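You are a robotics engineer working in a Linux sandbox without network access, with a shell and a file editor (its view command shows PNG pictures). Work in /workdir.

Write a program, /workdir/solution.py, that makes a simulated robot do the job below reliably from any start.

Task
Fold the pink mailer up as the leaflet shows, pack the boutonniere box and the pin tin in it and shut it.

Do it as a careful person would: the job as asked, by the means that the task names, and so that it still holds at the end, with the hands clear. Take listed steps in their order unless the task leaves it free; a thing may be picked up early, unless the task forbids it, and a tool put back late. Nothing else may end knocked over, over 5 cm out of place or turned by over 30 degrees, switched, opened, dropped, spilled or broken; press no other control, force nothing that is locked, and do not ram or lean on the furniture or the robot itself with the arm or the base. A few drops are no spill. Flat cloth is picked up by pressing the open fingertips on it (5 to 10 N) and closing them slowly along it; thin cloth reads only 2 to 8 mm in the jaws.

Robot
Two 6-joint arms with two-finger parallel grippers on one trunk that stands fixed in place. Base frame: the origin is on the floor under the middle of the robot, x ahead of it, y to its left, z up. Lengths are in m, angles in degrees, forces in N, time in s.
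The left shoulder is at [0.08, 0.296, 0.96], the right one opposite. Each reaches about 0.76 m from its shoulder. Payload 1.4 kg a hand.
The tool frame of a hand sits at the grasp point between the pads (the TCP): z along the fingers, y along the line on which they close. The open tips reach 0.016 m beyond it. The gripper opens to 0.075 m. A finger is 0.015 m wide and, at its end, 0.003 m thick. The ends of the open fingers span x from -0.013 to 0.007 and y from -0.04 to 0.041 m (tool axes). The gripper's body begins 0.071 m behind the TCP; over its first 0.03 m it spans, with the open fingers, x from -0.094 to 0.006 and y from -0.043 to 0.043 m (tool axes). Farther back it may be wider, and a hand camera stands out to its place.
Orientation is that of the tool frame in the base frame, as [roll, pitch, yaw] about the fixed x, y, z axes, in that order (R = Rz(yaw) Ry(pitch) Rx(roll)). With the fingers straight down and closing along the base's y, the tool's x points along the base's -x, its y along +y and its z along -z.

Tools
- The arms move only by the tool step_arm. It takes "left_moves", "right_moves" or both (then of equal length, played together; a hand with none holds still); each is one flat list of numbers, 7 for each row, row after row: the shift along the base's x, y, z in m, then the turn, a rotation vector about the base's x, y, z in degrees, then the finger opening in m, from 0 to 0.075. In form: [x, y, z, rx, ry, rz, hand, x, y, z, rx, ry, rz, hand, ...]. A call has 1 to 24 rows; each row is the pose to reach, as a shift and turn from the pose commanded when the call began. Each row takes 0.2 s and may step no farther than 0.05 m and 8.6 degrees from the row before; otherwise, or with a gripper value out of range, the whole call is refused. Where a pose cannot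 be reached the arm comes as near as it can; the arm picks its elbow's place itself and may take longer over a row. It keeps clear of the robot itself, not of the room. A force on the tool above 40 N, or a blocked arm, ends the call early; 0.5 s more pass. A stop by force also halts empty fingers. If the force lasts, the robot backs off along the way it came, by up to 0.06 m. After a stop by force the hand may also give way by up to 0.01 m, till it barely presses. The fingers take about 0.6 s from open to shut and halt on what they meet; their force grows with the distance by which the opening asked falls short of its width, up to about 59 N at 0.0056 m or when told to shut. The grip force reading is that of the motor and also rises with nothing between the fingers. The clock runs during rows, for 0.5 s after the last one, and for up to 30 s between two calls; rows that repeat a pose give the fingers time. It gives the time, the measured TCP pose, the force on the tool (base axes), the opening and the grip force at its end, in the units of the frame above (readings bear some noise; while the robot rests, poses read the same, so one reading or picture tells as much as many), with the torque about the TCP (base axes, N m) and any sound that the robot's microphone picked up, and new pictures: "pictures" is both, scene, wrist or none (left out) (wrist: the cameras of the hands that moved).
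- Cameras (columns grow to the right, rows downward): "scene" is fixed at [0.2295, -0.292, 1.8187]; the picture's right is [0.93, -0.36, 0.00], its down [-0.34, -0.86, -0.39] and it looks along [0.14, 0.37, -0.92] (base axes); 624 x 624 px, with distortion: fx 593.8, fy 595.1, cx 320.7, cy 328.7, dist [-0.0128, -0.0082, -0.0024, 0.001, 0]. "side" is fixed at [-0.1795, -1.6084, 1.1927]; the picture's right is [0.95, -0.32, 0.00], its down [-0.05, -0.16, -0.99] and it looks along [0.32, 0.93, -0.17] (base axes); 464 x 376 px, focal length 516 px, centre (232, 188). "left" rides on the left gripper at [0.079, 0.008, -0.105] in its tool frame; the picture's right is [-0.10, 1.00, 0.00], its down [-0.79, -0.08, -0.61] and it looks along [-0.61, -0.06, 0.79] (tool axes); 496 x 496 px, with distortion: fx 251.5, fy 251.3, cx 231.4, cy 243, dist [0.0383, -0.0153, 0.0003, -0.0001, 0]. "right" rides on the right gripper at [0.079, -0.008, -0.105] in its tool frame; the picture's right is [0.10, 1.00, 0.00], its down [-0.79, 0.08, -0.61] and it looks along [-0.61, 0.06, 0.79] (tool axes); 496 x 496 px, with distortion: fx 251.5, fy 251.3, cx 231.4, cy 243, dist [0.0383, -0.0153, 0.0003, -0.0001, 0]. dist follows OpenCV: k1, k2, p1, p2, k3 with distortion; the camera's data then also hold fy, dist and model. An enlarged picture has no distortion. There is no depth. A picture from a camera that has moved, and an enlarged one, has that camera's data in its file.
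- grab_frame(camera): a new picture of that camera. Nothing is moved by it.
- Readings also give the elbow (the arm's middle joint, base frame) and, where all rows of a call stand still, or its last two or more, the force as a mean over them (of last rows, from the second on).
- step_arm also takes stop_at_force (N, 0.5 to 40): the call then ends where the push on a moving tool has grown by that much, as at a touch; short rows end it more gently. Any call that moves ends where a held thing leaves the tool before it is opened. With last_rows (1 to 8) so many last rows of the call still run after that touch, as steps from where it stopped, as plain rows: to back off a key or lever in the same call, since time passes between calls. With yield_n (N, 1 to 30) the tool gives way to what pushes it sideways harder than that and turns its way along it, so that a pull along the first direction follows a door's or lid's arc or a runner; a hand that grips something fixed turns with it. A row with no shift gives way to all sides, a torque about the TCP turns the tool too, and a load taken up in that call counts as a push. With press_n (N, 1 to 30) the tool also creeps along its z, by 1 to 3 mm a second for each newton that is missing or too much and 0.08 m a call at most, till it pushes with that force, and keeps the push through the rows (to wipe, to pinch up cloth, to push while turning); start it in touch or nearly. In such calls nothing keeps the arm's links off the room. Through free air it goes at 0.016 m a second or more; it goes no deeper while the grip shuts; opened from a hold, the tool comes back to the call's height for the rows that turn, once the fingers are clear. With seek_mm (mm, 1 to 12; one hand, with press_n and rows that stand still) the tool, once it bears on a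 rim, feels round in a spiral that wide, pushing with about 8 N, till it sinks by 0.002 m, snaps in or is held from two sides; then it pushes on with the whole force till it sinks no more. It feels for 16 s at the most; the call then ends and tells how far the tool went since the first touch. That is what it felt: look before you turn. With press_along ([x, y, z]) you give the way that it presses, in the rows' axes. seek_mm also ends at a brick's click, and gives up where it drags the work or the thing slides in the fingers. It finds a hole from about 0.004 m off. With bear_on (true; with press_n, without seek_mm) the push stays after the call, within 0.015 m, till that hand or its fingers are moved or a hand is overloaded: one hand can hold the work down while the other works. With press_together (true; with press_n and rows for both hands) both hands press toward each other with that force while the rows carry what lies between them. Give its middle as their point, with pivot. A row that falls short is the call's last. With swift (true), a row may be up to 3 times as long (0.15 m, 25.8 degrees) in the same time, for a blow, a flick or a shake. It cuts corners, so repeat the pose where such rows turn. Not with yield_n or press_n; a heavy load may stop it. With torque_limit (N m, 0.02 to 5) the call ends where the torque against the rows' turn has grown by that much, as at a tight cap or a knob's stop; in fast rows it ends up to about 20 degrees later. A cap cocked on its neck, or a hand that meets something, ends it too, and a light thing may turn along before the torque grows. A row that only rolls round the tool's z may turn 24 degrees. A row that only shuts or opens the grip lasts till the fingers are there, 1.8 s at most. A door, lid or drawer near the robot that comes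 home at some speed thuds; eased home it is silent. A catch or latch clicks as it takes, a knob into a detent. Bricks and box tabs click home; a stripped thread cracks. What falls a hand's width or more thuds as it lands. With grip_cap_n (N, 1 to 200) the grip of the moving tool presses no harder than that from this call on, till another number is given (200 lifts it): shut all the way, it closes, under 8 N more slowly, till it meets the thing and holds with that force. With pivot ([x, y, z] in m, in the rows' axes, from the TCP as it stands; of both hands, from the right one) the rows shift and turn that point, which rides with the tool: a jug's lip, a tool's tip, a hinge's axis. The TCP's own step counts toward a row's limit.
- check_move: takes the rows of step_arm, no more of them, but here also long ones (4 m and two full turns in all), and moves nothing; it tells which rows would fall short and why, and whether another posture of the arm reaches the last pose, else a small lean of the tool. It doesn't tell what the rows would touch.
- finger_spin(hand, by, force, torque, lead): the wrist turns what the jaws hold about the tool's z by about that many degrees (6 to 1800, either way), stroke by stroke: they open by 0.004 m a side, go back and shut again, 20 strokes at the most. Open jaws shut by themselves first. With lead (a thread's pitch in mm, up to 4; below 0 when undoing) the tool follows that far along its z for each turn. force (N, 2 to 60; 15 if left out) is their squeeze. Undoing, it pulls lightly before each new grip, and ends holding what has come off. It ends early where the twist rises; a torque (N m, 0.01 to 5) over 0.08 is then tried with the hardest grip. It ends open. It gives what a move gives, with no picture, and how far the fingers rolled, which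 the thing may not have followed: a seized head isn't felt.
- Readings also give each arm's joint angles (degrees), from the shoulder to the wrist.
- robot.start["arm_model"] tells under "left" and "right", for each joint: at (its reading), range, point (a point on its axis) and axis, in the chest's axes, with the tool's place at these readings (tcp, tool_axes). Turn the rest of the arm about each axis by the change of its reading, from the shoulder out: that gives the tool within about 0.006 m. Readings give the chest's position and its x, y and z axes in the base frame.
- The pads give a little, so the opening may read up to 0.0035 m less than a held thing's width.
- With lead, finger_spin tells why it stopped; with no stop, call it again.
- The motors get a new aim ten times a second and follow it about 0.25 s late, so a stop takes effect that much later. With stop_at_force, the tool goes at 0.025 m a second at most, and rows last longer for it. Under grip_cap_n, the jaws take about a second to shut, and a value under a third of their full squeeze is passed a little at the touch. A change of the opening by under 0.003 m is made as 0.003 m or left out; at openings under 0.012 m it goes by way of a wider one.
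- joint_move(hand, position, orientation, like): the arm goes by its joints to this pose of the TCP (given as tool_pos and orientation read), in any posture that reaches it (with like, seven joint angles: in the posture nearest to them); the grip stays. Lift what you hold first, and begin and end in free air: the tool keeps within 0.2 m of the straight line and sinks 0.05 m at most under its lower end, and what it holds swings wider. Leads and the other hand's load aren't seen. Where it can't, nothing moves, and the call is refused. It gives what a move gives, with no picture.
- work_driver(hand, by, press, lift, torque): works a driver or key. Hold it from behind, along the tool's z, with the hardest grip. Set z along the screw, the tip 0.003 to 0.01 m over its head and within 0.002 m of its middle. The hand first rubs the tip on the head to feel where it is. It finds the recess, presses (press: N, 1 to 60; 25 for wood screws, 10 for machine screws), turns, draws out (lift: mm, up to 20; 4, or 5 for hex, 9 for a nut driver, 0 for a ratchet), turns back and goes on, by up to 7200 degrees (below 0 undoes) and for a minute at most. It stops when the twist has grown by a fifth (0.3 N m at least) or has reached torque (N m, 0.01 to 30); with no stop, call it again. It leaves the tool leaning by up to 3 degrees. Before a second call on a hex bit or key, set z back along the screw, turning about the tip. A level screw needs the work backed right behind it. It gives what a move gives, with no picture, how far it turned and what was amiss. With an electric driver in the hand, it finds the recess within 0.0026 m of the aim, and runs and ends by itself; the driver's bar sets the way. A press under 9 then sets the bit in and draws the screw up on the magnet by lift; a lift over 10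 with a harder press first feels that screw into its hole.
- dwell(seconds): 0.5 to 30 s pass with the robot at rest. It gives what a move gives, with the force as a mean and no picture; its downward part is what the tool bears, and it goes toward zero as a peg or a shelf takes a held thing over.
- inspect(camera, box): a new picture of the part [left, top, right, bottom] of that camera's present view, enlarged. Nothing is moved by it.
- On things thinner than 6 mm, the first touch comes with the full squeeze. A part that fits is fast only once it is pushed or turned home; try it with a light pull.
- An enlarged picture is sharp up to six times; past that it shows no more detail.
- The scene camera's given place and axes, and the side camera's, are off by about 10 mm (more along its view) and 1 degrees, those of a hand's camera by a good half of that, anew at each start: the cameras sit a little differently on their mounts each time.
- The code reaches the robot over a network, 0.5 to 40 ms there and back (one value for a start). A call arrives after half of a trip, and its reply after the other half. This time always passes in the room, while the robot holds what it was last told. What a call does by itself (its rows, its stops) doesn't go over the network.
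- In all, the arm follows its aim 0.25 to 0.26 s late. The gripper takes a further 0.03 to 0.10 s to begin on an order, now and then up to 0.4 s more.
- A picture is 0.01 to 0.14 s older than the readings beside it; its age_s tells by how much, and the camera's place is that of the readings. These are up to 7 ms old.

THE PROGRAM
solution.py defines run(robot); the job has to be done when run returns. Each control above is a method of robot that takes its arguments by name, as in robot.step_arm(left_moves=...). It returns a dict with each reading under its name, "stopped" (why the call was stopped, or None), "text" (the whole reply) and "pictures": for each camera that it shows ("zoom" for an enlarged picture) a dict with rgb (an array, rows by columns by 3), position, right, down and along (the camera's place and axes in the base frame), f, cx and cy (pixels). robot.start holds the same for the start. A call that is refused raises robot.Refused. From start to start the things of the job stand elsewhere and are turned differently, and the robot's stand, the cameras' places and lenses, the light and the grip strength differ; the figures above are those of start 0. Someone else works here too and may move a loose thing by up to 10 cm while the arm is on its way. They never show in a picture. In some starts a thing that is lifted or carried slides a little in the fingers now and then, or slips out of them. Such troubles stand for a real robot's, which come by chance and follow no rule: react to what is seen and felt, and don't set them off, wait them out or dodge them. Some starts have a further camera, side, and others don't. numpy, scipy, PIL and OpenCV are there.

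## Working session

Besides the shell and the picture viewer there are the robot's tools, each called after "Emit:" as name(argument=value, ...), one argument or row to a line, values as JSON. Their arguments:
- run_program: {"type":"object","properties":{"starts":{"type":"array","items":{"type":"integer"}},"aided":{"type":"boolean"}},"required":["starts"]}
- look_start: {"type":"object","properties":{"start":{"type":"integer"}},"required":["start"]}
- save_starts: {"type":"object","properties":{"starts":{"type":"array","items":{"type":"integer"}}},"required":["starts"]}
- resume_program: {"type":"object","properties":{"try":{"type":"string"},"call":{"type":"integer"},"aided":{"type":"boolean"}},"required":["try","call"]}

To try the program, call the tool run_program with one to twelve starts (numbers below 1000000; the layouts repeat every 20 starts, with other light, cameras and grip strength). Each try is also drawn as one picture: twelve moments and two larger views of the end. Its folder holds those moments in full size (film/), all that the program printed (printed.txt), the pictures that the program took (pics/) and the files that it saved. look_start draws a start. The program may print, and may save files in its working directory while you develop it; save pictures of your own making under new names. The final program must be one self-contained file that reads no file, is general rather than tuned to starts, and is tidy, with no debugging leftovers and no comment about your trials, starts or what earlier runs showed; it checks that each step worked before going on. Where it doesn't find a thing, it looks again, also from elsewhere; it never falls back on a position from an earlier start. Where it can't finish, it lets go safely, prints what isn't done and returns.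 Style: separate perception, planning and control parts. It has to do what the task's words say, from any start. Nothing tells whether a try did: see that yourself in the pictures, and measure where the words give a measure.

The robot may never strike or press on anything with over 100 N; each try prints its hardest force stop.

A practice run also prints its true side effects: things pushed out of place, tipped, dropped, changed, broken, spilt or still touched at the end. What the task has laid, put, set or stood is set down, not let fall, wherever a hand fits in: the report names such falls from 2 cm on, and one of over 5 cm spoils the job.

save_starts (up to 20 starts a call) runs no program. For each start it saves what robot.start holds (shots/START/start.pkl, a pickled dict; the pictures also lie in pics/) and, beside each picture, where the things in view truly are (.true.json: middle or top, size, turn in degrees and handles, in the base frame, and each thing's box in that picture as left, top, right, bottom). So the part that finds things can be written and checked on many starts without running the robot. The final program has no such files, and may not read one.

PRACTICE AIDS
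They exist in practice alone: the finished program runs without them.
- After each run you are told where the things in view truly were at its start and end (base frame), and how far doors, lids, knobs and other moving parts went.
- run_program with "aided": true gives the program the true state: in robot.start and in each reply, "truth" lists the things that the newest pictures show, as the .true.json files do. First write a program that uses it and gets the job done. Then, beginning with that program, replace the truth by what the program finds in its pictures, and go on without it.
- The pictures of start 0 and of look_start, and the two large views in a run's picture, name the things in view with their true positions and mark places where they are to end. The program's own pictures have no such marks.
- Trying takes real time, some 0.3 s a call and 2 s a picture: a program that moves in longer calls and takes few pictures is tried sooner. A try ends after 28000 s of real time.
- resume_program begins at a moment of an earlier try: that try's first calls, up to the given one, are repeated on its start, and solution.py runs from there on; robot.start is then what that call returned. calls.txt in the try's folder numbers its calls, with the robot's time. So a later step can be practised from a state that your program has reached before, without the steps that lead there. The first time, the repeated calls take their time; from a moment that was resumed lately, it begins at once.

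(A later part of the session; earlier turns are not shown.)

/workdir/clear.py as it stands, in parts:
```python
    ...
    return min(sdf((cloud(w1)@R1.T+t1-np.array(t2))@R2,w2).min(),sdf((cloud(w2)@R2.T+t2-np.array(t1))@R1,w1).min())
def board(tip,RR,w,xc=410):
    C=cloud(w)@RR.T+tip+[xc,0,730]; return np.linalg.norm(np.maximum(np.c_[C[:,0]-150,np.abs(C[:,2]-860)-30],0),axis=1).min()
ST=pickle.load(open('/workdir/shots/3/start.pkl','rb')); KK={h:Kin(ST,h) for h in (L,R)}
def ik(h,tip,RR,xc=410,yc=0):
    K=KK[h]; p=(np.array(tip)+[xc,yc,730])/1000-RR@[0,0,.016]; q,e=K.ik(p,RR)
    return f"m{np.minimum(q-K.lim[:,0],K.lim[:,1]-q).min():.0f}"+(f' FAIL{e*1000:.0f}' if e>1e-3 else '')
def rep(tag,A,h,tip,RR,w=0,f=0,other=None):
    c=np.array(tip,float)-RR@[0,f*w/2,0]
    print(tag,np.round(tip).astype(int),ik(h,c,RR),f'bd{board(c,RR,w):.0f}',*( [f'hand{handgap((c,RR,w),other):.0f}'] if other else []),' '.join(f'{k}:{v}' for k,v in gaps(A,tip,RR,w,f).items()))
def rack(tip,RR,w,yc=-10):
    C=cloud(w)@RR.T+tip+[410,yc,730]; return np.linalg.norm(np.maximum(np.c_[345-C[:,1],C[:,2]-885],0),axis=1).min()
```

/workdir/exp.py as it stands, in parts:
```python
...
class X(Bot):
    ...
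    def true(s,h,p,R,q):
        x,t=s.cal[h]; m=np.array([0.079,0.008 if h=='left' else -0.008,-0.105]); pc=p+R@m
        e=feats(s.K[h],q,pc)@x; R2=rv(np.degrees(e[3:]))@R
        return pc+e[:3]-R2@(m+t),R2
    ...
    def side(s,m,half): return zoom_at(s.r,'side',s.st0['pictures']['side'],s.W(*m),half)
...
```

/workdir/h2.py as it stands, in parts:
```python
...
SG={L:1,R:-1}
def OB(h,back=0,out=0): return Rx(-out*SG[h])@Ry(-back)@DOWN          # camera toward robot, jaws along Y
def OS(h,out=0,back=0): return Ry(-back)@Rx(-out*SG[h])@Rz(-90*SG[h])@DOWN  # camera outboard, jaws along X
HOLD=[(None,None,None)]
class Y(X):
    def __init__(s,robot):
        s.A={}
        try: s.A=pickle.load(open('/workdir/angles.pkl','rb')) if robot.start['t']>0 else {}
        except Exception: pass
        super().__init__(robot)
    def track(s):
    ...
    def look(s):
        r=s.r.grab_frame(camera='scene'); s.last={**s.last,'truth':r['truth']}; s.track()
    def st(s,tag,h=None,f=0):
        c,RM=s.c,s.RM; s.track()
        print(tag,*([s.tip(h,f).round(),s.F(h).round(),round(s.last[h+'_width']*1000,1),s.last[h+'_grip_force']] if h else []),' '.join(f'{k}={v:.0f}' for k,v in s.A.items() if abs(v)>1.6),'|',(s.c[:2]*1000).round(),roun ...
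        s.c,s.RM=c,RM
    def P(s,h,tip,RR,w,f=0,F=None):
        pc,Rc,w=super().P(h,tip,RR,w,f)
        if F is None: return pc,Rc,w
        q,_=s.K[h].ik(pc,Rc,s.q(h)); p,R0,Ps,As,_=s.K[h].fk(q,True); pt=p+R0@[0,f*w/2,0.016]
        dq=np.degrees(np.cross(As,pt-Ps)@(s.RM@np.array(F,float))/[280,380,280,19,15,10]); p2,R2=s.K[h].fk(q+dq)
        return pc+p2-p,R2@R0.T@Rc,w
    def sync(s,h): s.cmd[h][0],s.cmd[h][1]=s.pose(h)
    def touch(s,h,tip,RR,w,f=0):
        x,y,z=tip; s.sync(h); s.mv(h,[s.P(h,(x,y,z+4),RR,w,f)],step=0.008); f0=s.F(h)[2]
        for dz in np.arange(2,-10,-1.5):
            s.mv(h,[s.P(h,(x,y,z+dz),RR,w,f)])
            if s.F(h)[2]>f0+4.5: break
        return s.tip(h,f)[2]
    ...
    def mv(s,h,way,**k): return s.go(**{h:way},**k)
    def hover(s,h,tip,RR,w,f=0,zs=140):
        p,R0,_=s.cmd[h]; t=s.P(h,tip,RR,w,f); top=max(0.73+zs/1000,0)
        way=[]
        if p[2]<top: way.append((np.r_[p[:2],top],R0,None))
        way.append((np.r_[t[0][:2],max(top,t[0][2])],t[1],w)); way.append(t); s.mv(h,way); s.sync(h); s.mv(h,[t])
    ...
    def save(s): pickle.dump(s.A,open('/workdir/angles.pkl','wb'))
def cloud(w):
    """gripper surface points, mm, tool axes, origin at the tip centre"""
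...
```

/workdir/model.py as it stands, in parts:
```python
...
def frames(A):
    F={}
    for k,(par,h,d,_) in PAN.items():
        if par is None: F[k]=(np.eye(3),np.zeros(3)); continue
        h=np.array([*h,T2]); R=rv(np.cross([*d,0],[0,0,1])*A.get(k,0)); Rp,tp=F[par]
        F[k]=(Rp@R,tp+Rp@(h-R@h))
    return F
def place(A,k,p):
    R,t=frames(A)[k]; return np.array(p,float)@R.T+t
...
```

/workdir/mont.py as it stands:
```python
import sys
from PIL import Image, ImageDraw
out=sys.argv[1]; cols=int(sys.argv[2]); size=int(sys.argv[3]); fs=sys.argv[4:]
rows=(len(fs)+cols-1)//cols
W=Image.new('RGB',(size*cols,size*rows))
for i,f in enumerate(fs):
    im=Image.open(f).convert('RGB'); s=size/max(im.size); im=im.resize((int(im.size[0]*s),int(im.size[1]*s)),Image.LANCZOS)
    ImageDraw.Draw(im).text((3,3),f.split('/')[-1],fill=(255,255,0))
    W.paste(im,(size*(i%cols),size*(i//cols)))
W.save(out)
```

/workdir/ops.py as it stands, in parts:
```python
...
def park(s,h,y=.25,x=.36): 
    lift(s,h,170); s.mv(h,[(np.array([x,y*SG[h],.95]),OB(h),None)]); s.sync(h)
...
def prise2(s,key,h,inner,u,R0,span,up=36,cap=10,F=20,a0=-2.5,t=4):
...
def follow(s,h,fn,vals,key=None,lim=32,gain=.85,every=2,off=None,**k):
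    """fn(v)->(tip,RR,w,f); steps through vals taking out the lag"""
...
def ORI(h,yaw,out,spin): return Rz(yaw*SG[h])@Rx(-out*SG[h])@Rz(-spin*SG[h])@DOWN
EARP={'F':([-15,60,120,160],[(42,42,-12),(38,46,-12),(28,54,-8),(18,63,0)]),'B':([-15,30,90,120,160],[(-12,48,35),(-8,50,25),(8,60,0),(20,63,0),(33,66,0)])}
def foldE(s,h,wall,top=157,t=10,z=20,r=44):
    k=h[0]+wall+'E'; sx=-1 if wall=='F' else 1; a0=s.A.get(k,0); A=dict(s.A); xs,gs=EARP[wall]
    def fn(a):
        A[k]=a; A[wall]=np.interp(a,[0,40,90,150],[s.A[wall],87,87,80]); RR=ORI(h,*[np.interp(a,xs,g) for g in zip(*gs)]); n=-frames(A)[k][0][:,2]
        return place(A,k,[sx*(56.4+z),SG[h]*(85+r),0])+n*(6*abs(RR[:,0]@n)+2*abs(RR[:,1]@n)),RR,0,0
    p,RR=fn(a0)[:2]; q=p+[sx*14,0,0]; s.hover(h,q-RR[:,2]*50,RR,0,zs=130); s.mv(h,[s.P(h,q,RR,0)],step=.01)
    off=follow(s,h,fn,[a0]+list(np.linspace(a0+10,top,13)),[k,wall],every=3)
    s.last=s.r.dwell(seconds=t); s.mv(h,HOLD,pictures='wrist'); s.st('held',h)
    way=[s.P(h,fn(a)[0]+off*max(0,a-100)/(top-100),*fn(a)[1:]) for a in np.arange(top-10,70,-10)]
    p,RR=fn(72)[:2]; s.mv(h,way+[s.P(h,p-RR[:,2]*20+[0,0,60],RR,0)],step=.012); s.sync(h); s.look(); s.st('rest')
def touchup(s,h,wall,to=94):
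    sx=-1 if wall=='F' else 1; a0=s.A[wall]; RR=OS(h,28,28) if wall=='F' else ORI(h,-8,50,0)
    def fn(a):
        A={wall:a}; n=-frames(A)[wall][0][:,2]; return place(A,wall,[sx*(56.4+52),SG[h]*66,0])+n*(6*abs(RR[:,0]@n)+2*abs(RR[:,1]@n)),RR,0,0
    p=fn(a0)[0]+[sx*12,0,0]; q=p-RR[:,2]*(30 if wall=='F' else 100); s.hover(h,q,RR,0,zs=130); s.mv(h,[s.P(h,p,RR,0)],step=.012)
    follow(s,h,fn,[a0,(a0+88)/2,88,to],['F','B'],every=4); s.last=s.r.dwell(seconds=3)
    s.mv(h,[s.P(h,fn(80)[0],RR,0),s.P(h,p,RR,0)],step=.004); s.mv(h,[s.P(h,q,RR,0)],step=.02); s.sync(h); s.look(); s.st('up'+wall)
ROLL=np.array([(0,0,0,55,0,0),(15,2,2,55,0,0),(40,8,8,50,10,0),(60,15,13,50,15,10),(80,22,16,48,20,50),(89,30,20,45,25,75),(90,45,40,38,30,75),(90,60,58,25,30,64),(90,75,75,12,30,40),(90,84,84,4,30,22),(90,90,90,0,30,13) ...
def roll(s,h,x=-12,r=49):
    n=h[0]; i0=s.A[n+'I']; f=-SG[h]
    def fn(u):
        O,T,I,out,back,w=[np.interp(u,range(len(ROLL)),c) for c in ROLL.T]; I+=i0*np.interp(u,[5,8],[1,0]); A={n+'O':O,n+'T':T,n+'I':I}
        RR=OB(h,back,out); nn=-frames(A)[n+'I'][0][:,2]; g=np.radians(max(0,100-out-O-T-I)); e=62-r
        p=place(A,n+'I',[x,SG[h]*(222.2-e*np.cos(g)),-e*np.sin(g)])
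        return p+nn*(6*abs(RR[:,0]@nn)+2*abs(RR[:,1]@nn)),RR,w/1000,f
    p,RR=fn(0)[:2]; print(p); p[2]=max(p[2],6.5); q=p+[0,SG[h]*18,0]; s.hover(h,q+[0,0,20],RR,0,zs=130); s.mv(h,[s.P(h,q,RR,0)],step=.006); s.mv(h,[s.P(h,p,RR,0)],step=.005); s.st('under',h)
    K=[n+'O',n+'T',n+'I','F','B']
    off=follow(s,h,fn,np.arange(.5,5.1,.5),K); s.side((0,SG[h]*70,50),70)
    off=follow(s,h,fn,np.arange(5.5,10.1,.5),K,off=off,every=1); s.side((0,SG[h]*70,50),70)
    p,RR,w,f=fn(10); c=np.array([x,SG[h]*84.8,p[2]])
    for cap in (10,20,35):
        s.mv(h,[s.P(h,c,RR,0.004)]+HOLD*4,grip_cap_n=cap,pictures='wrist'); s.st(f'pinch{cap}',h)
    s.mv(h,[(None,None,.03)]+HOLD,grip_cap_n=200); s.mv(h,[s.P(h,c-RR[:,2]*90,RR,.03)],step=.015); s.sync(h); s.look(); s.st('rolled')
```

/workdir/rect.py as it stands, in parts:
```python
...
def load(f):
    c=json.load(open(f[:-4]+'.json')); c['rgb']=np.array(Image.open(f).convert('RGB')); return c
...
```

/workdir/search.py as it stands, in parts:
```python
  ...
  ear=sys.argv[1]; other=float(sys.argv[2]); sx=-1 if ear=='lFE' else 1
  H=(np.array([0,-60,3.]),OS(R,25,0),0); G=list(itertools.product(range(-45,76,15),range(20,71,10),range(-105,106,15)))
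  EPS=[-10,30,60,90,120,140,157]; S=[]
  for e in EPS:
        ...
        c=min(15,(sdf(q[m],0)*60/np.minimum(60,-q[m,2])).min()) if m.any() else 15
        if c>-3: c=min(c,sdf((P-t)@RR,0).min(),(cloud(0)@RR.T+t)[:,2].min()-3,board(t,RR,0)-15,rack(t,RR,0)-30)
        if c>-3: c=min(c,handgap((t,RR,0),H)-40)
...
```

```bash
cd /workdir; python3 - <<'E'
import json
T=json.load(open('/workdir/shots/13/pics/000_scene.true.json'))['things']
for t in T:
    if 'mailer' not in t['name']: print({k:v for k,v in t.items() if k in('name','centre','size','foot_top_z')})
s=open('clear.py').read()
i=s.index('def board'); j=s.index('ST=')
s=s[:i]+'''def board(tip,RR,w,xc=413):
    c=cloud(w); C=c@RR.T+tip+[xc,0,730]; return (np.linalg.norm(np.maximum(np.c_[C[:,0]-150,np.abs(C[:,2]-848)-20],0),axis=1)-np.where(c[:,0]>20,10,35)).min()
'''+s[j:]
s=s.replace("def ik(h,tip,RR,xc=410,yc=0):","def ik(h,tip,RR):\n    r=[ik1(h,tip,RR,x,y) for x,y in ((405,25*SG[h]),(445,-25*SG[h]))]\n    return min(r,key=lambda t:-1 if 'F' in t else float(t[1:]))\ndef ik1(h,tip,RR,xc,yc):")
i=s.index('def rack')
s=s[:i]+'''def rack(tip,RR,w,yc=0):
    C=cloud(w)@RR.T+tip+[415,yc,730]; return np.linalg.norm(np.maximum(np.c_[C[:,0]-420,352-C[:,1],C[:,2]-882],0),axis=1).min()
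'''
open('clear.py','w').write(s)
s=open('search.py').read()
s=s.replace("H=(np.array([0,-60,3.]),OS(R,25,0),0)","H=(np.array([-10,-42,3.]),OB(R,29,7),0)").replace("board(t,RR,0)-15,rack(t,RR,0)-30","board(t,RR,0)-10,rack(t,RR,0)-15").replace("EPS=[-10,","EPS=[-22,5,")
open('search.py','w').write(s)
E
python3 search.py lFE -16 > a1.txt & python3 search.py lBE 92 > a4.txt; wait; for i in 1 4; do tail -8 a$i.txt | tr '\n' ';'; echo; done
```

```text
{'name': 'boutonniere box', 'centre': [0.489, -0.34, 0.742], 'size': [0.09, 0.046, 0.024], 'foot_top_z': [0.73, 0.754]}
{'name': 'pin tin', 'centre': [0.59, 0.391, 0.739], 'size': [0.048, 0.048, 0.018], 'foot_top_z': [0.73, 0.748]}
{'name': 'short red rose', 'centre': [0.296, 0.459, 0.808], 'size': [0.046, 0.046, 0.14], 'foot_top_z': [0.737, 0.879]}
{'name': 'short cream rose', 'centre': [0.296, 0.383, 0.808], 'size': [0.046, 0.046, 0.14], 'foot_top_z': [0.737, 0.879]}
{'name': 'short red rose', 'centre': [0.386, 0.459, 0.808], 'size': [0.046, 0.046, 0.14], 'foot_top_z': [0.737, 0.879]}
{'name': 'short cream rose', 'centre': [0.386, 0.383, 0.808], 'size': [0.046, 0.046, 0.14], 'foot_top_z': [0.737, 0.879]}
{'name': 'rose rack', 'centre': [0.34, 0.422, 0.755], 'size': [0.12, 0.14, 0.05], 'foot_top_z': [0.73, 0.78]}
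-22 (45, 40, -30) 4.0;5 (30, 40, -30) 12.9;30 (15, 40, -45) 11.9;60 (15, 40, -45) 15.0;90 (15, 40, -45) 10.9;120 (15, 40, -45) 11.5;140 (15, 40, -45) 10.8;157 (0, 40, -45) 9.5;
-22 (60, 50, -15) 14.1;5 (-15, 40, -30) 7.0;30 (0, 40, -15) 14.2;60 (15, 50, 0) 14.7;90 (15, 60, 0) 14.7;120 (15, 70, 0) 9.8;140 (30, 70, 0) 7.5;157 (30, 70, 0) 4.5;
```

```bash
cd /workdir; python3 - <<'E'
s=open('ops.py').read()
s=s.replace("'F':([-15,60,120,160],[(42,42,-12),(38,46,-12),(28,54,-8),(18,63,0)])","'F':([-22,10,60,120,160],[(38,38,-35),(28,40,-35),(18,40,-42),(14,42,-42),(4,42,-42)])")
s=s.replace("s.hover(h,q-RR[:,2]*50,RR,0,zs=130); s.mv(h,[s.P(h,q,RR,0)],step=.01)","s.hover(h,q+([0,0,30] if wall=='F' else [-10,SG[h]*45,0]),RR,0,zs=130); s.mv(h,[s.P(h,q,RR,0)],step=.01)")
i=s.index('def touchup'); j=s.index('ROLL=')
s=s[:i]+'''def touchF(s,h):
    RR=OS(h,28,28); a0=s.A['F']
    def fn(a):
        A={'F':a}; n=-frames(A)['F'][0][:,2]; return place(A,'F',[-56.4-52,SG[h]*60,0])+n*(6*abs(RR[:,0]@n)+2*abs(RR[:,1]@n))
    p=fn(a0)+[-12,0,0]; s.hover(h,p,RR,0,zs=130)
    s.mv(h,[s.P(h,fn(90)+[10,-SG[h]*4,4],RR,0)],step=.004,pictures='wrist'); s.st('pushF',h); s.last=s.r.dwell(seconds=3)
    s.mv(h,[s.P(h,p,RR,0)],step=.003); s.mv(h,[s.P(h,p+[0,0,60],RR,0)],step=.02); s.sync(h); s.look(); s.st('upF')
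def touchB(s,h):
    RR=OS(h,20,25); f=int(np.sign(RR[0,1])); w=.06; y=SG[h]*40
    fn=lambda B,Ld: place({'B':B,'L':Ld},'K',[290-14,y,0])
    p=fn(s.A['B'],s.A['L'])+[16,0,0]; s.hover(h,p+[0,0,50],RR,w,f,zs=290); s.mv(h,[s.P(h,p,RR,w,f)],step=.01)
    s.mv(h,[s.P(h,fn(b,l),RR,w,f) for b,l in ((s.A['B']+3,0),(88,2),(91,10))],step=.005,pictures='wrist'); s.st('pullB',h,f); s.last=s.r.dwell(seconds=3)
    s.mv(h,[s.P(h,fn(86,0),RR,w,f)],step=.003); s.mv(h,[s.P(h,fn(86,0)+[0,0,45],RR,w,f)],step=.01); s.sync(h); s.look(); s.st('upB')
    s.mv(h,[s.P(h,(-30,SG[h]*200,260),RR,0)])
'''+s[j:]
open('ops.py','w').write(s)
import pickle; A=pickle.load(open('/workdir/angles.pkl','rb')); A.update(F=80,B=74,lFE=92,lBE=94,rFE=-23,rBE=-16,rW=0,lW=26,rI=12); pickle.dump(A,open('/workdir/angles.pkl','wb'))
E
cat > t.py <<'E'
from search import *
A=dict(F=85,B=75,lW=26,lFE=92,lBE=92,rFE=92,rBE=92,lI=14)
H=(np.array([-8,42,3.]),OB(L,29,7),0); RR=OS(R,20,25); f=int(np.sign(RR[0,1]))
for B,Ld,dx,dz in ((75,0,16,50),(75,0,16,0),(88,2,0,0),(91,10,0,0)):
    A2={**A,'B':B,'L':Ld}; rep(B,A2,R,place(A2,'K',[276,-40,0])+[dx,0,dz],RR,60,f,H)
E
python3 t.py
cat > solution.py <<'E'
import sys,os; sys.path.insert(0,'/workdir')
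from ops import *
def run(robot):
    b=Y(robot); b.look()
    RR=OB(L,29,7); xy=(-7,42); b.hover(L,np.array([*xy,3])-RR[:,2]*90,RR,0,zs=130); b.mv(L,[b.P(L,np.array([*xy,3])-RR[:,2]*15,RR,0)],step=.012)
    z=b.touch(L,(*xy,6),RR,0); b.mv(L,[b.P(L,(*xy,z-.5),RR,0,0,(0,0,-22*k)) for k in (.4,.7,1)],pictures='wrist'); b.st('hold',L); b.track(); b.held=(L,xy,RR,0)
    foldE(b,R,'F'); foldE(b,R,'B')
    b.mv(R,[b.P(R,(0,-200,150),OB(R,10,30),0)]); b.mv(R,[b.P(R,(0,-200,290),OS(R,20,25),0)])
    touchB(b,R); touchF(b,R); b.save(); print('CALLMARK',b.last['t'])
    roll(b,R)
E
```

```text
75 [131 -40 263] m28 bd290 hand103 
75 [131 -40 213] m42 bd269 hand76 K:6@d15
88 [ 60 -40 221] m49 bd208 hand33 K:-2@d15
91 [ 27 -40 219] m52 bd178 hand17 K:-2@d8
```

```bash
cd /workdir; sed -i 's/RR=OS(R,20,25)/RR=OS(R,38,12)/; s/\[276,-40,0\]/[276,-50,0]/' t.py; python3 t.py; sed -i 's/RR=OS(h,20,25); f=int(np.sign(RR\[0,1\])); w=.06; y=SG\[h\]\*40/RR=OS(h,38,12); f=int(np.sign(RR[0,1])); w=.05; y=SG[h]*50/' ops.py; sed -i 's/OS(R,20,25)/OS(R,38,12)/' solution.py
```

```text
75 [131 -50 263] m18 bd304 hand133 
75 [131 -50 213] m34 bd284 hand96 K:9@d9
88 [ 60 -50 221] m45 bd222 hand84 K:-2@d16
91 [ 27 -50 219] m50 bd192 hand71 K:-0@d8
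```

Emit:
resume_program(
  try="037_start3",
  call=281,
  aided=true,
)

```text
start 3: the program ran to its end; ended at 585 s after 102 calls; force stops 0; side effects: mailer is still touched; picture: runs/040_start3/film.png
truly, at the start (base frame, m): pink mailer middle [0.357, -0.023, 0.731], turned -95.0 degrees; boutonniere box middle [0.467, -0.245, 0.742], turned 132.0 degrees; pink mailer inside top [0.361, -0.023, 0.733], turned -95.0 degrees; pin tin middle [0.489, 0.353, 0.739], turned 49.0 degrees; pink mailer left wall top middle [0.371, 0.134, 0.731], turned to 0.0 degrees (shut 90.0, open 0.0); pink mailer left inner wall middle [0.374, 0.169, 0.731], turned to 0.0 degrees (shut 90.0, open 0.0); pink mailer left outer wall middle [0.368, 0.098, 0.731], turned to -0.0 degrees (shut 90.0, open 0.0); pink mailer left front ear middle [0.279, 0.095, 0.731], turned to -0.0 degrees (shut 90.0, open 0.0); pink mailer left back ear middle [0.454, 0.079, 0.731], turned to 0.0 degrees (shut 90.0, open 0.0); short cream rose middle [0.336, 0.383, 0.808], turned -90.0 degrees; short cream rose middle [0.246, 0.383, 0.808], turned -90.0 degrees; pink mailer front wall middle [0.269, -0.015, 0.731], turned to 0.0 degrees (shut 90.0, open 0.0); pink mailer left lid wing middle [0.542, 0.062, 0.731], turned to 0.0 degrees (shut 90.0, open 0.0); pink mailer back wall middle [0.446, -0.031, 0.731], turned to -0.0 degrees (shut 90.0, open 0.0); short red rose middle [0.336, 0.459, 0.808], turned -90.0 degrees; pink mailer lid middle [0.533, -0.038, 0.731], turned to -0.0 degrees (shut 90.0, open 0.0)
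truly, at the end (base frame, m): pink mailer middle [0.393, -0.01, 0.731], turned -95.0 degrees; boutonniere box middle [0.538, -0.221, 0.742], turned 134.0 degrees; pink mailer inside top [0.397, -0.01, 0.733], turned -95.0 degrees; pin tin middle [0.489, 0.353, 0.739], turned 49.0 degrees; pink mailer left front ear middle [0.37, 0.077, 0.762], turned to 92.1 degrees (shut 90.0, open 0.0); pink mailer left back ear middle [0.432, 0.07, 0.763], turned to 94.1 degrees (shut 90.0, open 0.0); pink mailer front wall middle [0.337, -0.005, 0.764], turned to 90.5 degrees (shut 90.0, open 0.0); pink mailer right wall top middle [0.385, -0.095, 0.798], turned to 69.5 degrees (shut 90.0, open 0.0); pink mailer right front ear middle [0.354, -0.092, 0.762], turned to 89.5 degrees (shut 90.0, open 0.0); pink mailer left outer wall middle [0.404, 0.11, 0.732], turned to 0.1 degrees (shut 90.0, open 0.0); pink mailer back wall middle [0.449, -0.015, 0.764], turned to 89.8 degrees (shut 90.0, open 0.0); pink mailer right inner wall middle [0.385, -0.09, 0.767], turned to 107.4 degrees (shut 90.0, open 0.0); pink mailer right outer wall middle [0.385, -0.098, 0.764], turned to 89.8 degrees (shut 90.0, open 0.0); pink mailer left wall top middle [0.408, 0.146, 0.732], turned to -0.0 degrees (shut 90.0, open 0.0); pink mailer right back ear middle [0.416, -0.098, 0.763], turned to 89.5 degrees (shut 90.0, open 0.0); pink mailer right lid wing middle [0.439, -0.116, 0.852], turned to -0.0 degrees (shut 90.0, open 0.0)
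truly, parts that move: pink mailer left wall top turns from 90 (shut) to 0 (open) degrees: 0 at the start, 0 to 0 on the way, -0 at the end; pink mailer left inner wall turns from 90 (shut) to 0 (open) degrees: 0 at the start, 0 to 0 on the way, -0 at the end; pink mailer left outer wall turns from 90 (shut) to 0 (open) degrees: -0 at the start, -0 to 0.1 on the way, 0.1 at the end; pink mailer left front ear turns from 90 (shut) to 0 (open) degrees: -0 at the start, -0 to 92.2 on the way, 92.1 at the end; pink mailer left back ear turns from 90 (shut) to 0 (open) degrees: 0 at the start, 0 to 94.3 on the way, 94.1 at the end; pink mailer front wall turns from 90 (shut) to 0 (open) degrees: 0 at the start, 0 to 92.4 on the way, 90.5 at the end; pink mailer left lid wing turns from 90 (shut) to 0 (open) degrees: 0 at the start, 0 to 25.5 on the way, 25.4 at the end; pink mailer back wall turns from 90 (shut) to 0 (open) degrees: -0 at the start, -0 to 92.4 on the way, 89.8 at the end
]
held [-37. -46.  28.] [-1. -0. -1.] 0.0 41.6 lFE=92 lBE=94 F=78 lW=26 B=74 rI=12 rBE=-16 rFE=156 | [392. -10.] -5.4
rest lFE=92 lBE=94 F=78 lW=26 B=74 rI=12 rBE=-16 rFE=93 | [392. -10.] -5.4
8: rBE=7 B=78 e [0 0 1] off [-2  3  5]
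48: rBE=50 B=83 e [1 0 0] off [-5  3  6]
89: rBE=91 B=83 e [ 0 -2 -2] off [-3  2  3]
130: rBE=128 B=79 e [ 1  0 -1] off [0 2 1]
157: rBE=157 B=75 e [ 0 -1  1] off [1 1 3]
held [ 39. -46.  24.] [0. 1. 1.] 0.0 41.9 lFE=92 lBE=94 F=78 lW=26 B=75 rI=12 rBE=157 rFE=93 | [392. -10.] -5.4
rest lFE=92 lBE=94 F=78 lW=26 B=75 rI=12 rBE=94 rFE=93 | [392. -10.] -5.4
pullB [ 32. -52. 219.] [3. 0. 1.] 50.4 0.3 lFE=92 lBE=94 F=78 lW=26 B=92 L=6 rI=12 K=2 rBE=94 rFE=93 | [392. -10.] -5.4
upB lFE=92 lBE=94 F=78 lW=25 B=90 rI=12 rBE=94 rFE=93 | [393. -10.] -5.4
pushF [-57. -58.  52.] [-3. -0.  1.] 0.0 37.4 lFE=92 lBE=94 F=92 lW=25 B=90 rI=12 rBE=94 rFE=93 | [393. -10.] -5.4
upF lFE=92 lBE=94 F=91 lW=25 B=90 rI=12 rBE=94 rFE=93 | [393. -10.] -5.4
CALLMARK 546.7
[ -12.         -212.39818328    1.59258392]
under [ -13. -213.    5.] [ 1. -2. -0.] 0.0 37.4 lFE=92 lBE=94 F=91 lW=25 B=90 rI=13 rBE=94 rFE=93 | [393. -10.] -5.5
1: rO=10 rT=5 rI=20 F=91 B=90 e [0 0 1] off [0 1 3]
2: rO=37 rT=9 rI=25 F=91 B=90 e [0 1 0] off [-1  2  2]
3: rO=64 rT=8 rI=24 F=91 B=90 e [ 0  0 -1] off [-1  1  1]
4: rO=90 rT=7 rI=23 F=91 B=90 e [ 0 -2 -2] off [ 0  0 -2]
5: rO=90 rT=22 rI=37 F=91 B=90 e [-1 -1 -1] off [-1 -1 -5]
6: rO=90 rT=34 rI=41 F=91 B=90 e [ 0  0 -1] off [-2 -2 -5]
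6: rO=90 rT=50 rI=42 F=91 B=90 e [0 0 1] off [-2 -2 -4]
6: rO=90 rT=63 rI=41 F=91 B=90 e [-1 -1  0] off [-2 -3 -4]
7: rO=90 rT=75 rI=42 F=91 B=90 e [-1 -2 -1] off [-3 -4 -5]
8: rO=89 rT=91 rI=40 F=91 B=90 e [-1 -1  0] off [-3 -5 -5]
8: rO=89 rT=98 rI=47 F=91 B=90 e [-1 -1  0] off [-4 -6 -6]
8: rO=89 rT=98 rI=58 F=91 B=90 e [-1  0  1] off [-5 -6 -5]
9: rO=89 rT=97 rI=64 F=90 B=90 e [-1 -2 -1] off [-5 -8 -6]
10: rO=89 rT=96 rI=67 F=90 B=90 e [ 0 -6 -2] off [ -6 -13  -7]
10: rO=89 rT=94 rI=69 F=90 B=90 e [-1 -9 -2] off [ -7 -21  -9]
pinch10 [-11. -78.  20.] [-3. -2.  7.] 24.0 11.6 lFE=92 lBE=94 F=90 lW=25 B=90 rI=70 rBE=90 rFE=90 rO=89 rT=93 | [393. -10.] -5.4
pinch20 [-11. -79.  20.] [-0. -0.  6.] 22.8 15.3 lFE=92 lBE=94 F=90 lW=25 B=90 rI=74 rBE=90 rFE=90 rO=89 rT=90 | [393. -10.] -5.4
pinch35 [-10. -86.  20.] [0. 0. 8.] 8.7 30.9 lFE=92 lBE=94 F=90 lW=25 B=90 rI=111 rBE=90 rFE=90 rO=90 rT=69 | [393. -10.] -5.4
rolled lFE=92 lBE=94 F=90 lW=25 B=90 rI=107 rBE=90 rFE=90 rO=90 rT=70 | [393. -10.] -5.4
```

```bash
cd /workdir; grep -n -E "54[5-7]\.|57[0-9]\." runs/040_start3/calls.txt | tr '\n' ';'; ls runs/040_start3/pics/*.png | tail -22 | xargs -n1 basename | tr '\n' ' '; cd runs/040_start3/pics; python3 /workdir/mont.py /workdir/v/a.png 4 390 $(ls *zoom.png) $(ls *_right.png | tail -9 | sed -n '1p;3p;5p;7p;9p') $(ls *scene.png | tail -1)
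```

```text
349:349 545.4 s step_arm;350:350 546.7 s step_arm;351:351 546.7 s grab_frame;370:370 570.7 s step_arm;371:371 572.2 s step_arm;372:372 573.1 s step_arm;373:373 574.4 s step_arm;374:374 575.1 s step_arm;375:375 575.9 s step_arm;376:376 576.8 s step_arm;377:377 576.8 s inspect;378:378 578.4 s step_arm;379:379 579.9 s step_arm;403_scene.png 409_right.png 411_right.png 413_right.png 415_right.png 417_right.png 418_zoom.png 419_right.png 420_right.png 421_right.png 422_right.png 423_right.png 424_right.png 425_right.png 426_right.png 427_right.png 429_right.png 430_zoom.png 431_right.png 432_right.png 433_right.png 436_scene.png 
```

View /workdir/v/a.png

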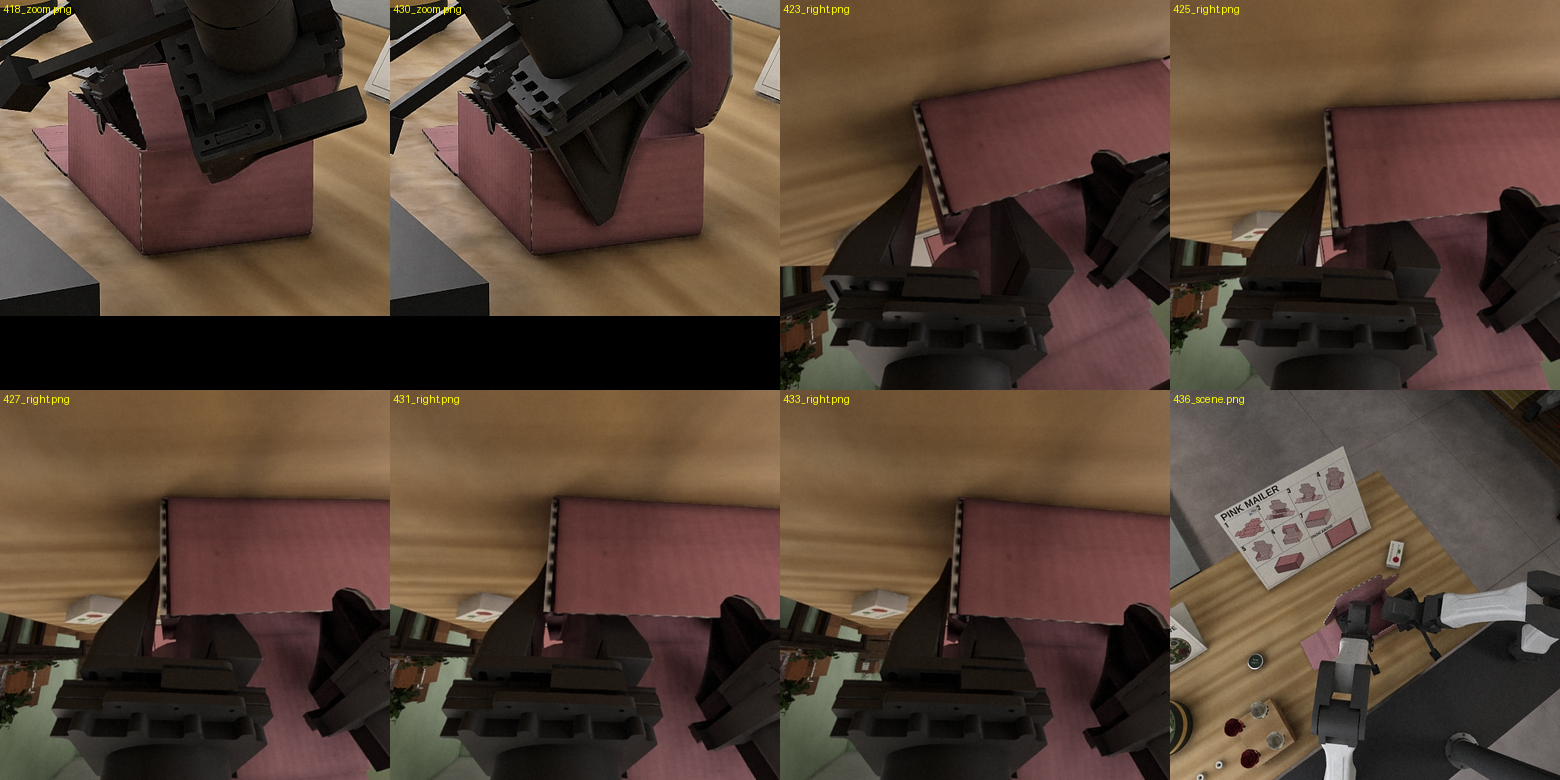

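```bash
cd /workdir; tail -7 runs/040_start3/calls.txt
cat > solution.py <<'E'
import sys,os; sys.path.insert(0,'/workdir')
from ops import *
def run(robot):
    b=Y(robot); b.A.update(F=90,B=90); b.cmd[R][2]=.004; print(list(robot.start.keys()))
    def sh(t): b.track(); print(t,b.tip(R).round(),b.F(R).round(),b.last['right_width'],b.last['right_grip_force'],b.A['rO'],b.A['rT'],b.A['rI'])
    for cap in (20,12,8,5):
        b.mv(R,HOLD*4,grip_cap_n=cap,pictures='wrist'); sh(cap)
    p=b.cmd[R][0].copy()
    for dz in (2,4,6,9):
        b.mv(R,[(p-[0,0,dz/1000],None,None)]+HOLD,pictures='wrist'); sh(-dz)
    b.mv(R,HOLD*4,grip_cap_n=30,pictures='wrist'); sh(30)
    b.mv(R,[(p,None,.03)]+HOLD*2,grip_cap_n=200,pictures='wrist'); sh('open')
E
```

```text
377 576.8 s inspect
378 578.4 s step_arm
379 579.9 s step_arm
380 581.4 s step_arm
381 583.4 s step_arm
382 585.3 s step_arm
383 585.3 s grab_frame
```

Emit:
resume_program(
  try="040_start3",
  call=380,
  aided=true,
)

```text
start 3: the program ran to its end; ended at 593 s after 10 calls; force stops 0; side effects: mailer is still touched; picture: runs/041_start3/film.png
truly, at the start (base frame, m): pink mailer middle [0.357, -0.023, 0.731], turned -95.0 degrees; boutonniere box middle [0.467, -0.245, 0.742], turned 132.0 degrees; pink mailer inside top [0.361, -0.023, 0.733], turned -95.0 degrees; pin tin middle [0.489, 0.353, 0.739], turned 49.0 degrees; pink mailer left wall top middle [0.371, 0.134, 0.731], turned to 0.0 degrees (shut 90.0, open 0.0); pink mailer left inner wall middle [0.374, 0.169, 0.731], turned to 0.0 degrees (shut 90.0, open 0.0); pink mailer left outer wall middle [0.368, 0.098, 0.731], turned to -0.0 degrees (shut 90.0, open 0.0); pink mailer left front ear middle [0.279, 0.095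, 0.731], turned to -0.0 degrees (shut 90.0, open 0.0); pink mailer left back ear middle [0.454, 0.079, 0.731], turned to 0.0 degrees (shut 90.0, open 0.0); short cream rose middle [0.336, 0.383, 0.808], turned -90.0 degrees; short cream rose middle [0.246, 0.383, 0.808], turned -90.0 degrees; pink mailer front wall middle [0.269, -0.015, 0.731], turned to 0.0 degrees (shut 90.0, open 0.0); pink mailer left lid wing middle [0.542, 0.062, 0.731], turned to 0.0 degrees (shut 90.0, open 0.0); pink mailer back wall middle [0.446, -0.031, 0.731], turned to -0.0 degrees (shut 90.0, open 0.0); short red rose middle [0.336, 0.459, 0.808], turned -90.0 degrees; pink mailer lid middle [0.533, -0.038, 0.731], turned to -0.0 degrees (shut 90.0, open 0.0)
truly, at the end (base frame, m): pink mailer middle [0.393, -0.01, 0.731], turned -95.0 degrees; boutonniere box middle [0.538, -0.221, 0.742], turned 134.0 degrees; pink mailer inside top [0.397, -0.01, 0.733], turned -95.0 degrees; pin tin middle [0.489, 0.353, 0.739], turned 49.0 degrees; pink mailer right front ear middle [0.354, -0.092, 0.762], turned to 89.5 degrees (shut 90.0, open 0.0); pink mailer right outer wall middle [0.385, -0.098, 0.764], turned to 89.6 degrees (shut 90.0, open 0.0); pink mailer right inner wall middle [0.385, -0.091, 0.766], turned to 98.9 degrees (shut 90.0, open 0.0); pink mailer right wall top middle [0.385, -0.095, 0.797], turned to 80.3 degrees (shut 90.0, open 0.0); pink mailer left front ear middle [0.37, 0.077, 0.762], turned to 92.1 degrees (shut 90.0, open 0.0); pink mailer right back ear middle [0.416, -0.098, 0.763], turned to 89.5 degrees (shut 90.0, open 0.0); pink mailer left back ear middle [0.432, 0.07, 0.763], turned to 94.1 degrees (shut 90.0, open 0.0); pink mailer front wall middle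 [0.337, -0.005, 0.764], turned to 90.5 degrees (shut 90.0, open 0.0); pink mailer left outer wall middle [0.404, 0.11, 0.732], turned to 0.1 degrees (shut 90.0, open 0.0); pink mailer back wall middle [0.449, -0.015, 0.764], turned to 89.8 degrees (shut 90.0, open 0.0); pink mailer left wall top middle [0.408, 0.146, 0.732], turned to -0.0 degrees (shut 90.0, open 0.0); pink mailer right lid wing middle [0.439, -0.116, 0.852], turned to -0.0 degrees (shut 90.0, open 0.0)
truly, parts that move: pink mailer left wall top turns from 90 (shut) to 0 (open) degrees: 0 at the start, 0 to 0 on the way, -0 at the end; pink mailer left inner wall turns from 90 (shut) to 0 (open) degrees: 0 at the start, 0 to 0 on the way, -0 at the end; pink mailer left outer wall turns from 90 (shut) to 0 (open) degrees: -0 at the start, -0 to 0.1 on the way, 0.1 at the end; pink mailer left front ear turns from 90 (shut) to 0 (open) degrees: -0 at the start, -0 to 92.2 on the way, 92.1 at the end; pink mailer left back ear turns from 90 (shut) to 0 (open) degrees: 0 at the start, 0 to 94.3 on the way, 94.1 at the end; pink mailer front wall turns from 90 (shut) to 0 (open) degrees: 0 at the start, 0 to 92.4 on the way, 90.5 at the end; pink mailer left lid wing turns from 90 (shut) to 0 (open) degrees: 0 at the start, 0 to 25.5 on the way, 25.4 at the end; pink mailer back wall turns from 90 (shut) to 0 (open) degrees: -0 at the start, -0 to 92.4 on the way, 89.8 at the end
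['stopped', 'text', 't', 'left_tool_pos', 'left_orientation', 'left_wrist_force', 'left_mean force', 'left_torque', 'left_width', 'left_grip_force', 'left_joint angles', 'left_elbow', 'right_tool_pos', 'right_orientation', 'right_wrist_force', 'right_mean force', 'right_torque', 'right_width', 'right_grip_force', 'right_joint angles', 'right_elbow', "right joints allow a turn about the tool's z of", 'chest position', 'chest axes', 'truth', 'pictures', 'arm_model']
20 [-10. -85.  20.] [1. 0. 6.] 0.0087 22.2 90.0 69.2 110.8
12 [-10. -85.  20.] [-1. -1.  5.] 0.009 12.1 90.0 69.2 110.8
8 [-10. -85.  20.] [-2. -1.  5.] 0.009 12.1 90.0 69.3 110.8
5 [-10. -85.  20.] [1. 0. 5.] 0.0093 6.7 90.0 70.9 109.2
-2 [-10. -86.  18.] [-1. -1.  8.] 0.0093 6.6 89.8 78.4 101.9
NOTE heard: click, click
-4 [-10. -86.  17.] [-3. -2.  8.] 0.0093 7.4 89.8 80.4 99.9
-6 [-10. -86.  16.] [-2. -2.  9.] 0.0093 7.1 89.9 80.6 99.7
-9 [ -9. -86.  16.] [-2. -0.  9.] 0.0093 6.9 89.8 80.6 99.7
30 [-10. -86.  16.] [-3. -0. 11.] 0.0087 30.1 89.9 80.6 99.8
open [-11. -87.  20.] [ 0. -0. -1.] 0.0297 0.1 89.6 80.3 98.9
```

```bash
cd /workdir
grep -n "ratchet(" runs/027_start3/solution.py; grep -n "prise2" runs/034_start3/solution.py; cat > t.py <<'E'
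from search import *
for A in (dict(F=90,B=90,lW=26,lFE=92,lBE=92,rFE=92,rBE=92),dict(B=65,lW=26)):
 for x,bk in ((-5,15),(-30,10)):
  for a,w,I in ((-2.5,75,0),(20,68,22),(36,66,40)):
    RR=rv(np.cross([0,1,0],[0,0,1])*a)@OB(L,bk,0); rep(f'x{x} a{a} rk{rack(np.array([x,153,4.])+RR[:,1]*w/2,RR,w):.0f}',{**A,'lI':I},L,np.array([x,153,4.5]),RR,w,-1)
E
python3 t.py
```

```text
6:    ratchet(b,'lW',L,(180,63),(0,1),OB(L,30),.070,ups=(24,30,30)); b.look()
7:    ratchet(b,'F',L,(-49,30),(-1,0),OS(L,0),.072); b.look()
9:    ratchet(b,'rI',R,(0,-152),(0,-1),OB(R,10),.070); b.look()
7:    prise2(b,'F',L,(-47,50),(-1,0),OS(L,10),.072,up=32)
x-5 a-2.5 rk94 [ -5 153   4] m54 bd107 lO:0@d-0 lT:0@d-0 lI:6@d-0 lW:11@d87 tab:-0
x-5 a20 rk133 [ -5 153   4] m51 bd107 lO:0@d0 lT:0@d-0 lI:0@d-0 lW:-12@d93 tab:2
x-5 a36 rk143 [ -5 153   4] m33 bd107 B:-6@d71 L:-3@d102 lFE:0@d81 lBE:-6@d70 lO:0@d1 lT:-0@d0 lI:0@d0 lW:-12@d92 tab:2
x-30 a-2.5 rk94 [-30 153   4] m53 bd93 lO:1@d-1 lT:1@d-0 lI:6@d-0 lW:11@d87 tab:0
x-30 a20 rk133 [-30 153   4] m46 bd93 lO:0@d-0 lT:0@d-0 lI:1@d-1 lW:-11@d94 tab:3
x-30 a36 rk143 [-30 153   4] m28 bd93 F:5@d83 B:4@d66 L:6@d79 lFE:-2@d80 lBE:-5@d73 lO:0@d0 lT:0@d-0 lI:0@d0 lW:-12@d93 tab:2
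x-5 a-2.5 rk94 [ -5 153   4] m54 bd107 lO:0@d-0 lT:0@d-0 lI:6@d-0 tab:-0
x-5 a20 rk133 [ -5 153   4] m51 bd107 lO:0@d0 lT:0@d-0 lI:0@d-0 lW:9@d64 tab:2
x-5 a36 rk143 [ -5 153   4] m33 bd107 B:5@d58 lBE:4@d58 lO:0@d1 lT:-0@d0 lI:0@d0 lW:10@d66 tab:2
x-30 a-2.5 rk94 [-30 153   4] m53 bd93 lO:1@d-1 lT:1@d-0 lI:6@d-0 tab:0
x-30 a20 rk133 [-30 153   4] m46 bd93 lO:0@d-0 lT:0@d-0 lI:1@d-1 tab:3
x-30 a36 rk143 [-30 153   4] m28 bd93 lBE:10@d58 lO:0@d0 lT:0@d-0 lI:0@d0 tab:2
```

```bash
cd /workdir; tail -1 runs/041_start3/calls.txt
python3 - <<'E'
s=open('ops.py').read()
i=s.index("    for cap in (10,20,35):")
s=s[:i]+'''    s.mv(h,[s.P(h,c,RR,0.004)]+HOLD*5,grip_cap_n=35,pictures='wrist'); s.st('pinch',h)
    s.mv(h,HOLD*4,grip_cap_n=5); s.mv(h,[s.P(h,c-[0,0,dz],RR,.004) for dz in (2,4,6)]+HOLD,pictures='wrist'); s.st('down',h); print(s.last.get('heard'))
    s.mv(h,[s.P(h,c,RR,.03)]+HOLD,grip_cap_n=200); s.mv(h,[s.P(h,c-RR[:,2]*90,RR,.03)],step=.015); s.sync(h); s.look(); s.st('rolled')
def holdin(s,h):
    RR=OB(h,29,7); xy=(-7,42*SG[h]); s.hover(h,np.array([*xy,3])-RR[:,2]*100,RR,0,zs=130); s.mv(h,[s.P(h,np.array([*xy,3])-RR[:,2]*15,RR,0)],step=.012)
    z=s.touch(h,(*xy,6),RR,0); s.mv(h,[s.P(h,(*xy,z-.5),RR,0,0,(0,0,-22*k)) for k in (.4,.7,1)],pictures='wrist'); s.st('hold',h); s.track(); s.held=(h,xy,RR,0)
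def letgo(s,h,RR,d=100):
    t=s.tip(h); s.mv(h,[s.P(h,t+[0,0,1],RR,0)],step=0.004); s.mv(h,[s.P(h,t+[0,0,8],RR,0),s.P(h,t+[0,0,8]-RR[:,2]*d,RR,0)],step=.02); s.sync(h)
def unwing(s,h):
    k=h[0]+'W'; RR=OS(h,55,20); A=dict(s.A); w0=A[k]
    def fn(u):
        A[k]=w0+(-25-w0)*u; A['L']=-25*u; n=frames(A)[k][0][:,2]; return place(A,k,[187,SG[h]*122,3])+n*3,RR,0,0
    p=fn(0)[0]+[-15,0,0]; s.hover(h,p-RR[:,2]*30,RR,0,zs=150); s.mv(h,[s.P(h,p,RR,0)])
    follow(s,h,fn,np.linspace(0,1,6),[k,'L','B'],every=3); s.last=s.r.dwell(seconds=5)
    s.mv(h,[s.P(h,fn(u)[0],RR,0) for u in (.8,.6,.4,.2)]+[s.P(h,fn(.2)[0]-RR[:,2]*60,RR,0)],step=.01); s.sync(h); s.look(); s.st('unwing')
'''
s=s.replace("K,off=off,every=1)","K,off=off,every=3,lim=14)").replace("off=follow(s,h,fn,np.arange(.5,5.1,.5),K); s.side((0,SG[h]*70,50),70)","off=follow(s,h,fn,np.arange(.5,5.1,.5),K,every=4)").replace("lim=14); s.side((0,SG[h]*70,50),70)","lim=14)").replace("print(p); ","")
open('ops.py','w').write(s)
import pickle; A=pickle.load(open('/workdir/angles.pkl','rb')); A.update(rO=90,rT=80,rI=99,rFE=90,rBE=90); pickle.dump(A,open('/workdir/angles.pkl','wb')); print(A)
E
cat > solution.py <<'E'
import sys,os; sys.path.insert(0,'/workdir')
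from ops import *
def run(robot):
    b=Y(robot); b.look(); RR=OB(R,30,0); b.mv(R,[b.P(R,b.tip(R)-RR[:,2]*100,RR,.03)],step=.015); park(b,R)
    letgo(b,L,OB(L,29,7)); park(b,L); b.look()
    holdin(b,R); unwing(b,L); letgo(b,R,OB(R,29,7)); park(b,R); b.look()
    for i in range(3):
        prise2(b,'lI',L,(-33,151),(0,1),OB(L,15),.072,up=30)
        if b.A['lI']>13: break
    park(b,L); b.look(); holdin(b,R); roll(b,L); park(b,L); letgo(b,R,OB(R,29,7)); park(b,R); b.look(); b.st('end'); b.save()
E
```

```text
390 593.0 s step_arm
{'lT': -0.0, 'lI': -0.0, 'lO': 0.0, 'lFE': 92.1, 'lBE': 94.2, 'F': 90.6, 'lW': 25.4, 'B': 90.0, 'L': 1.5, 'rI': 99, 'K': 1.5, 'rW': -0.0, 'rBE': 90, 'rFE': 90, 'rO': 90, 'rT': 80}
```

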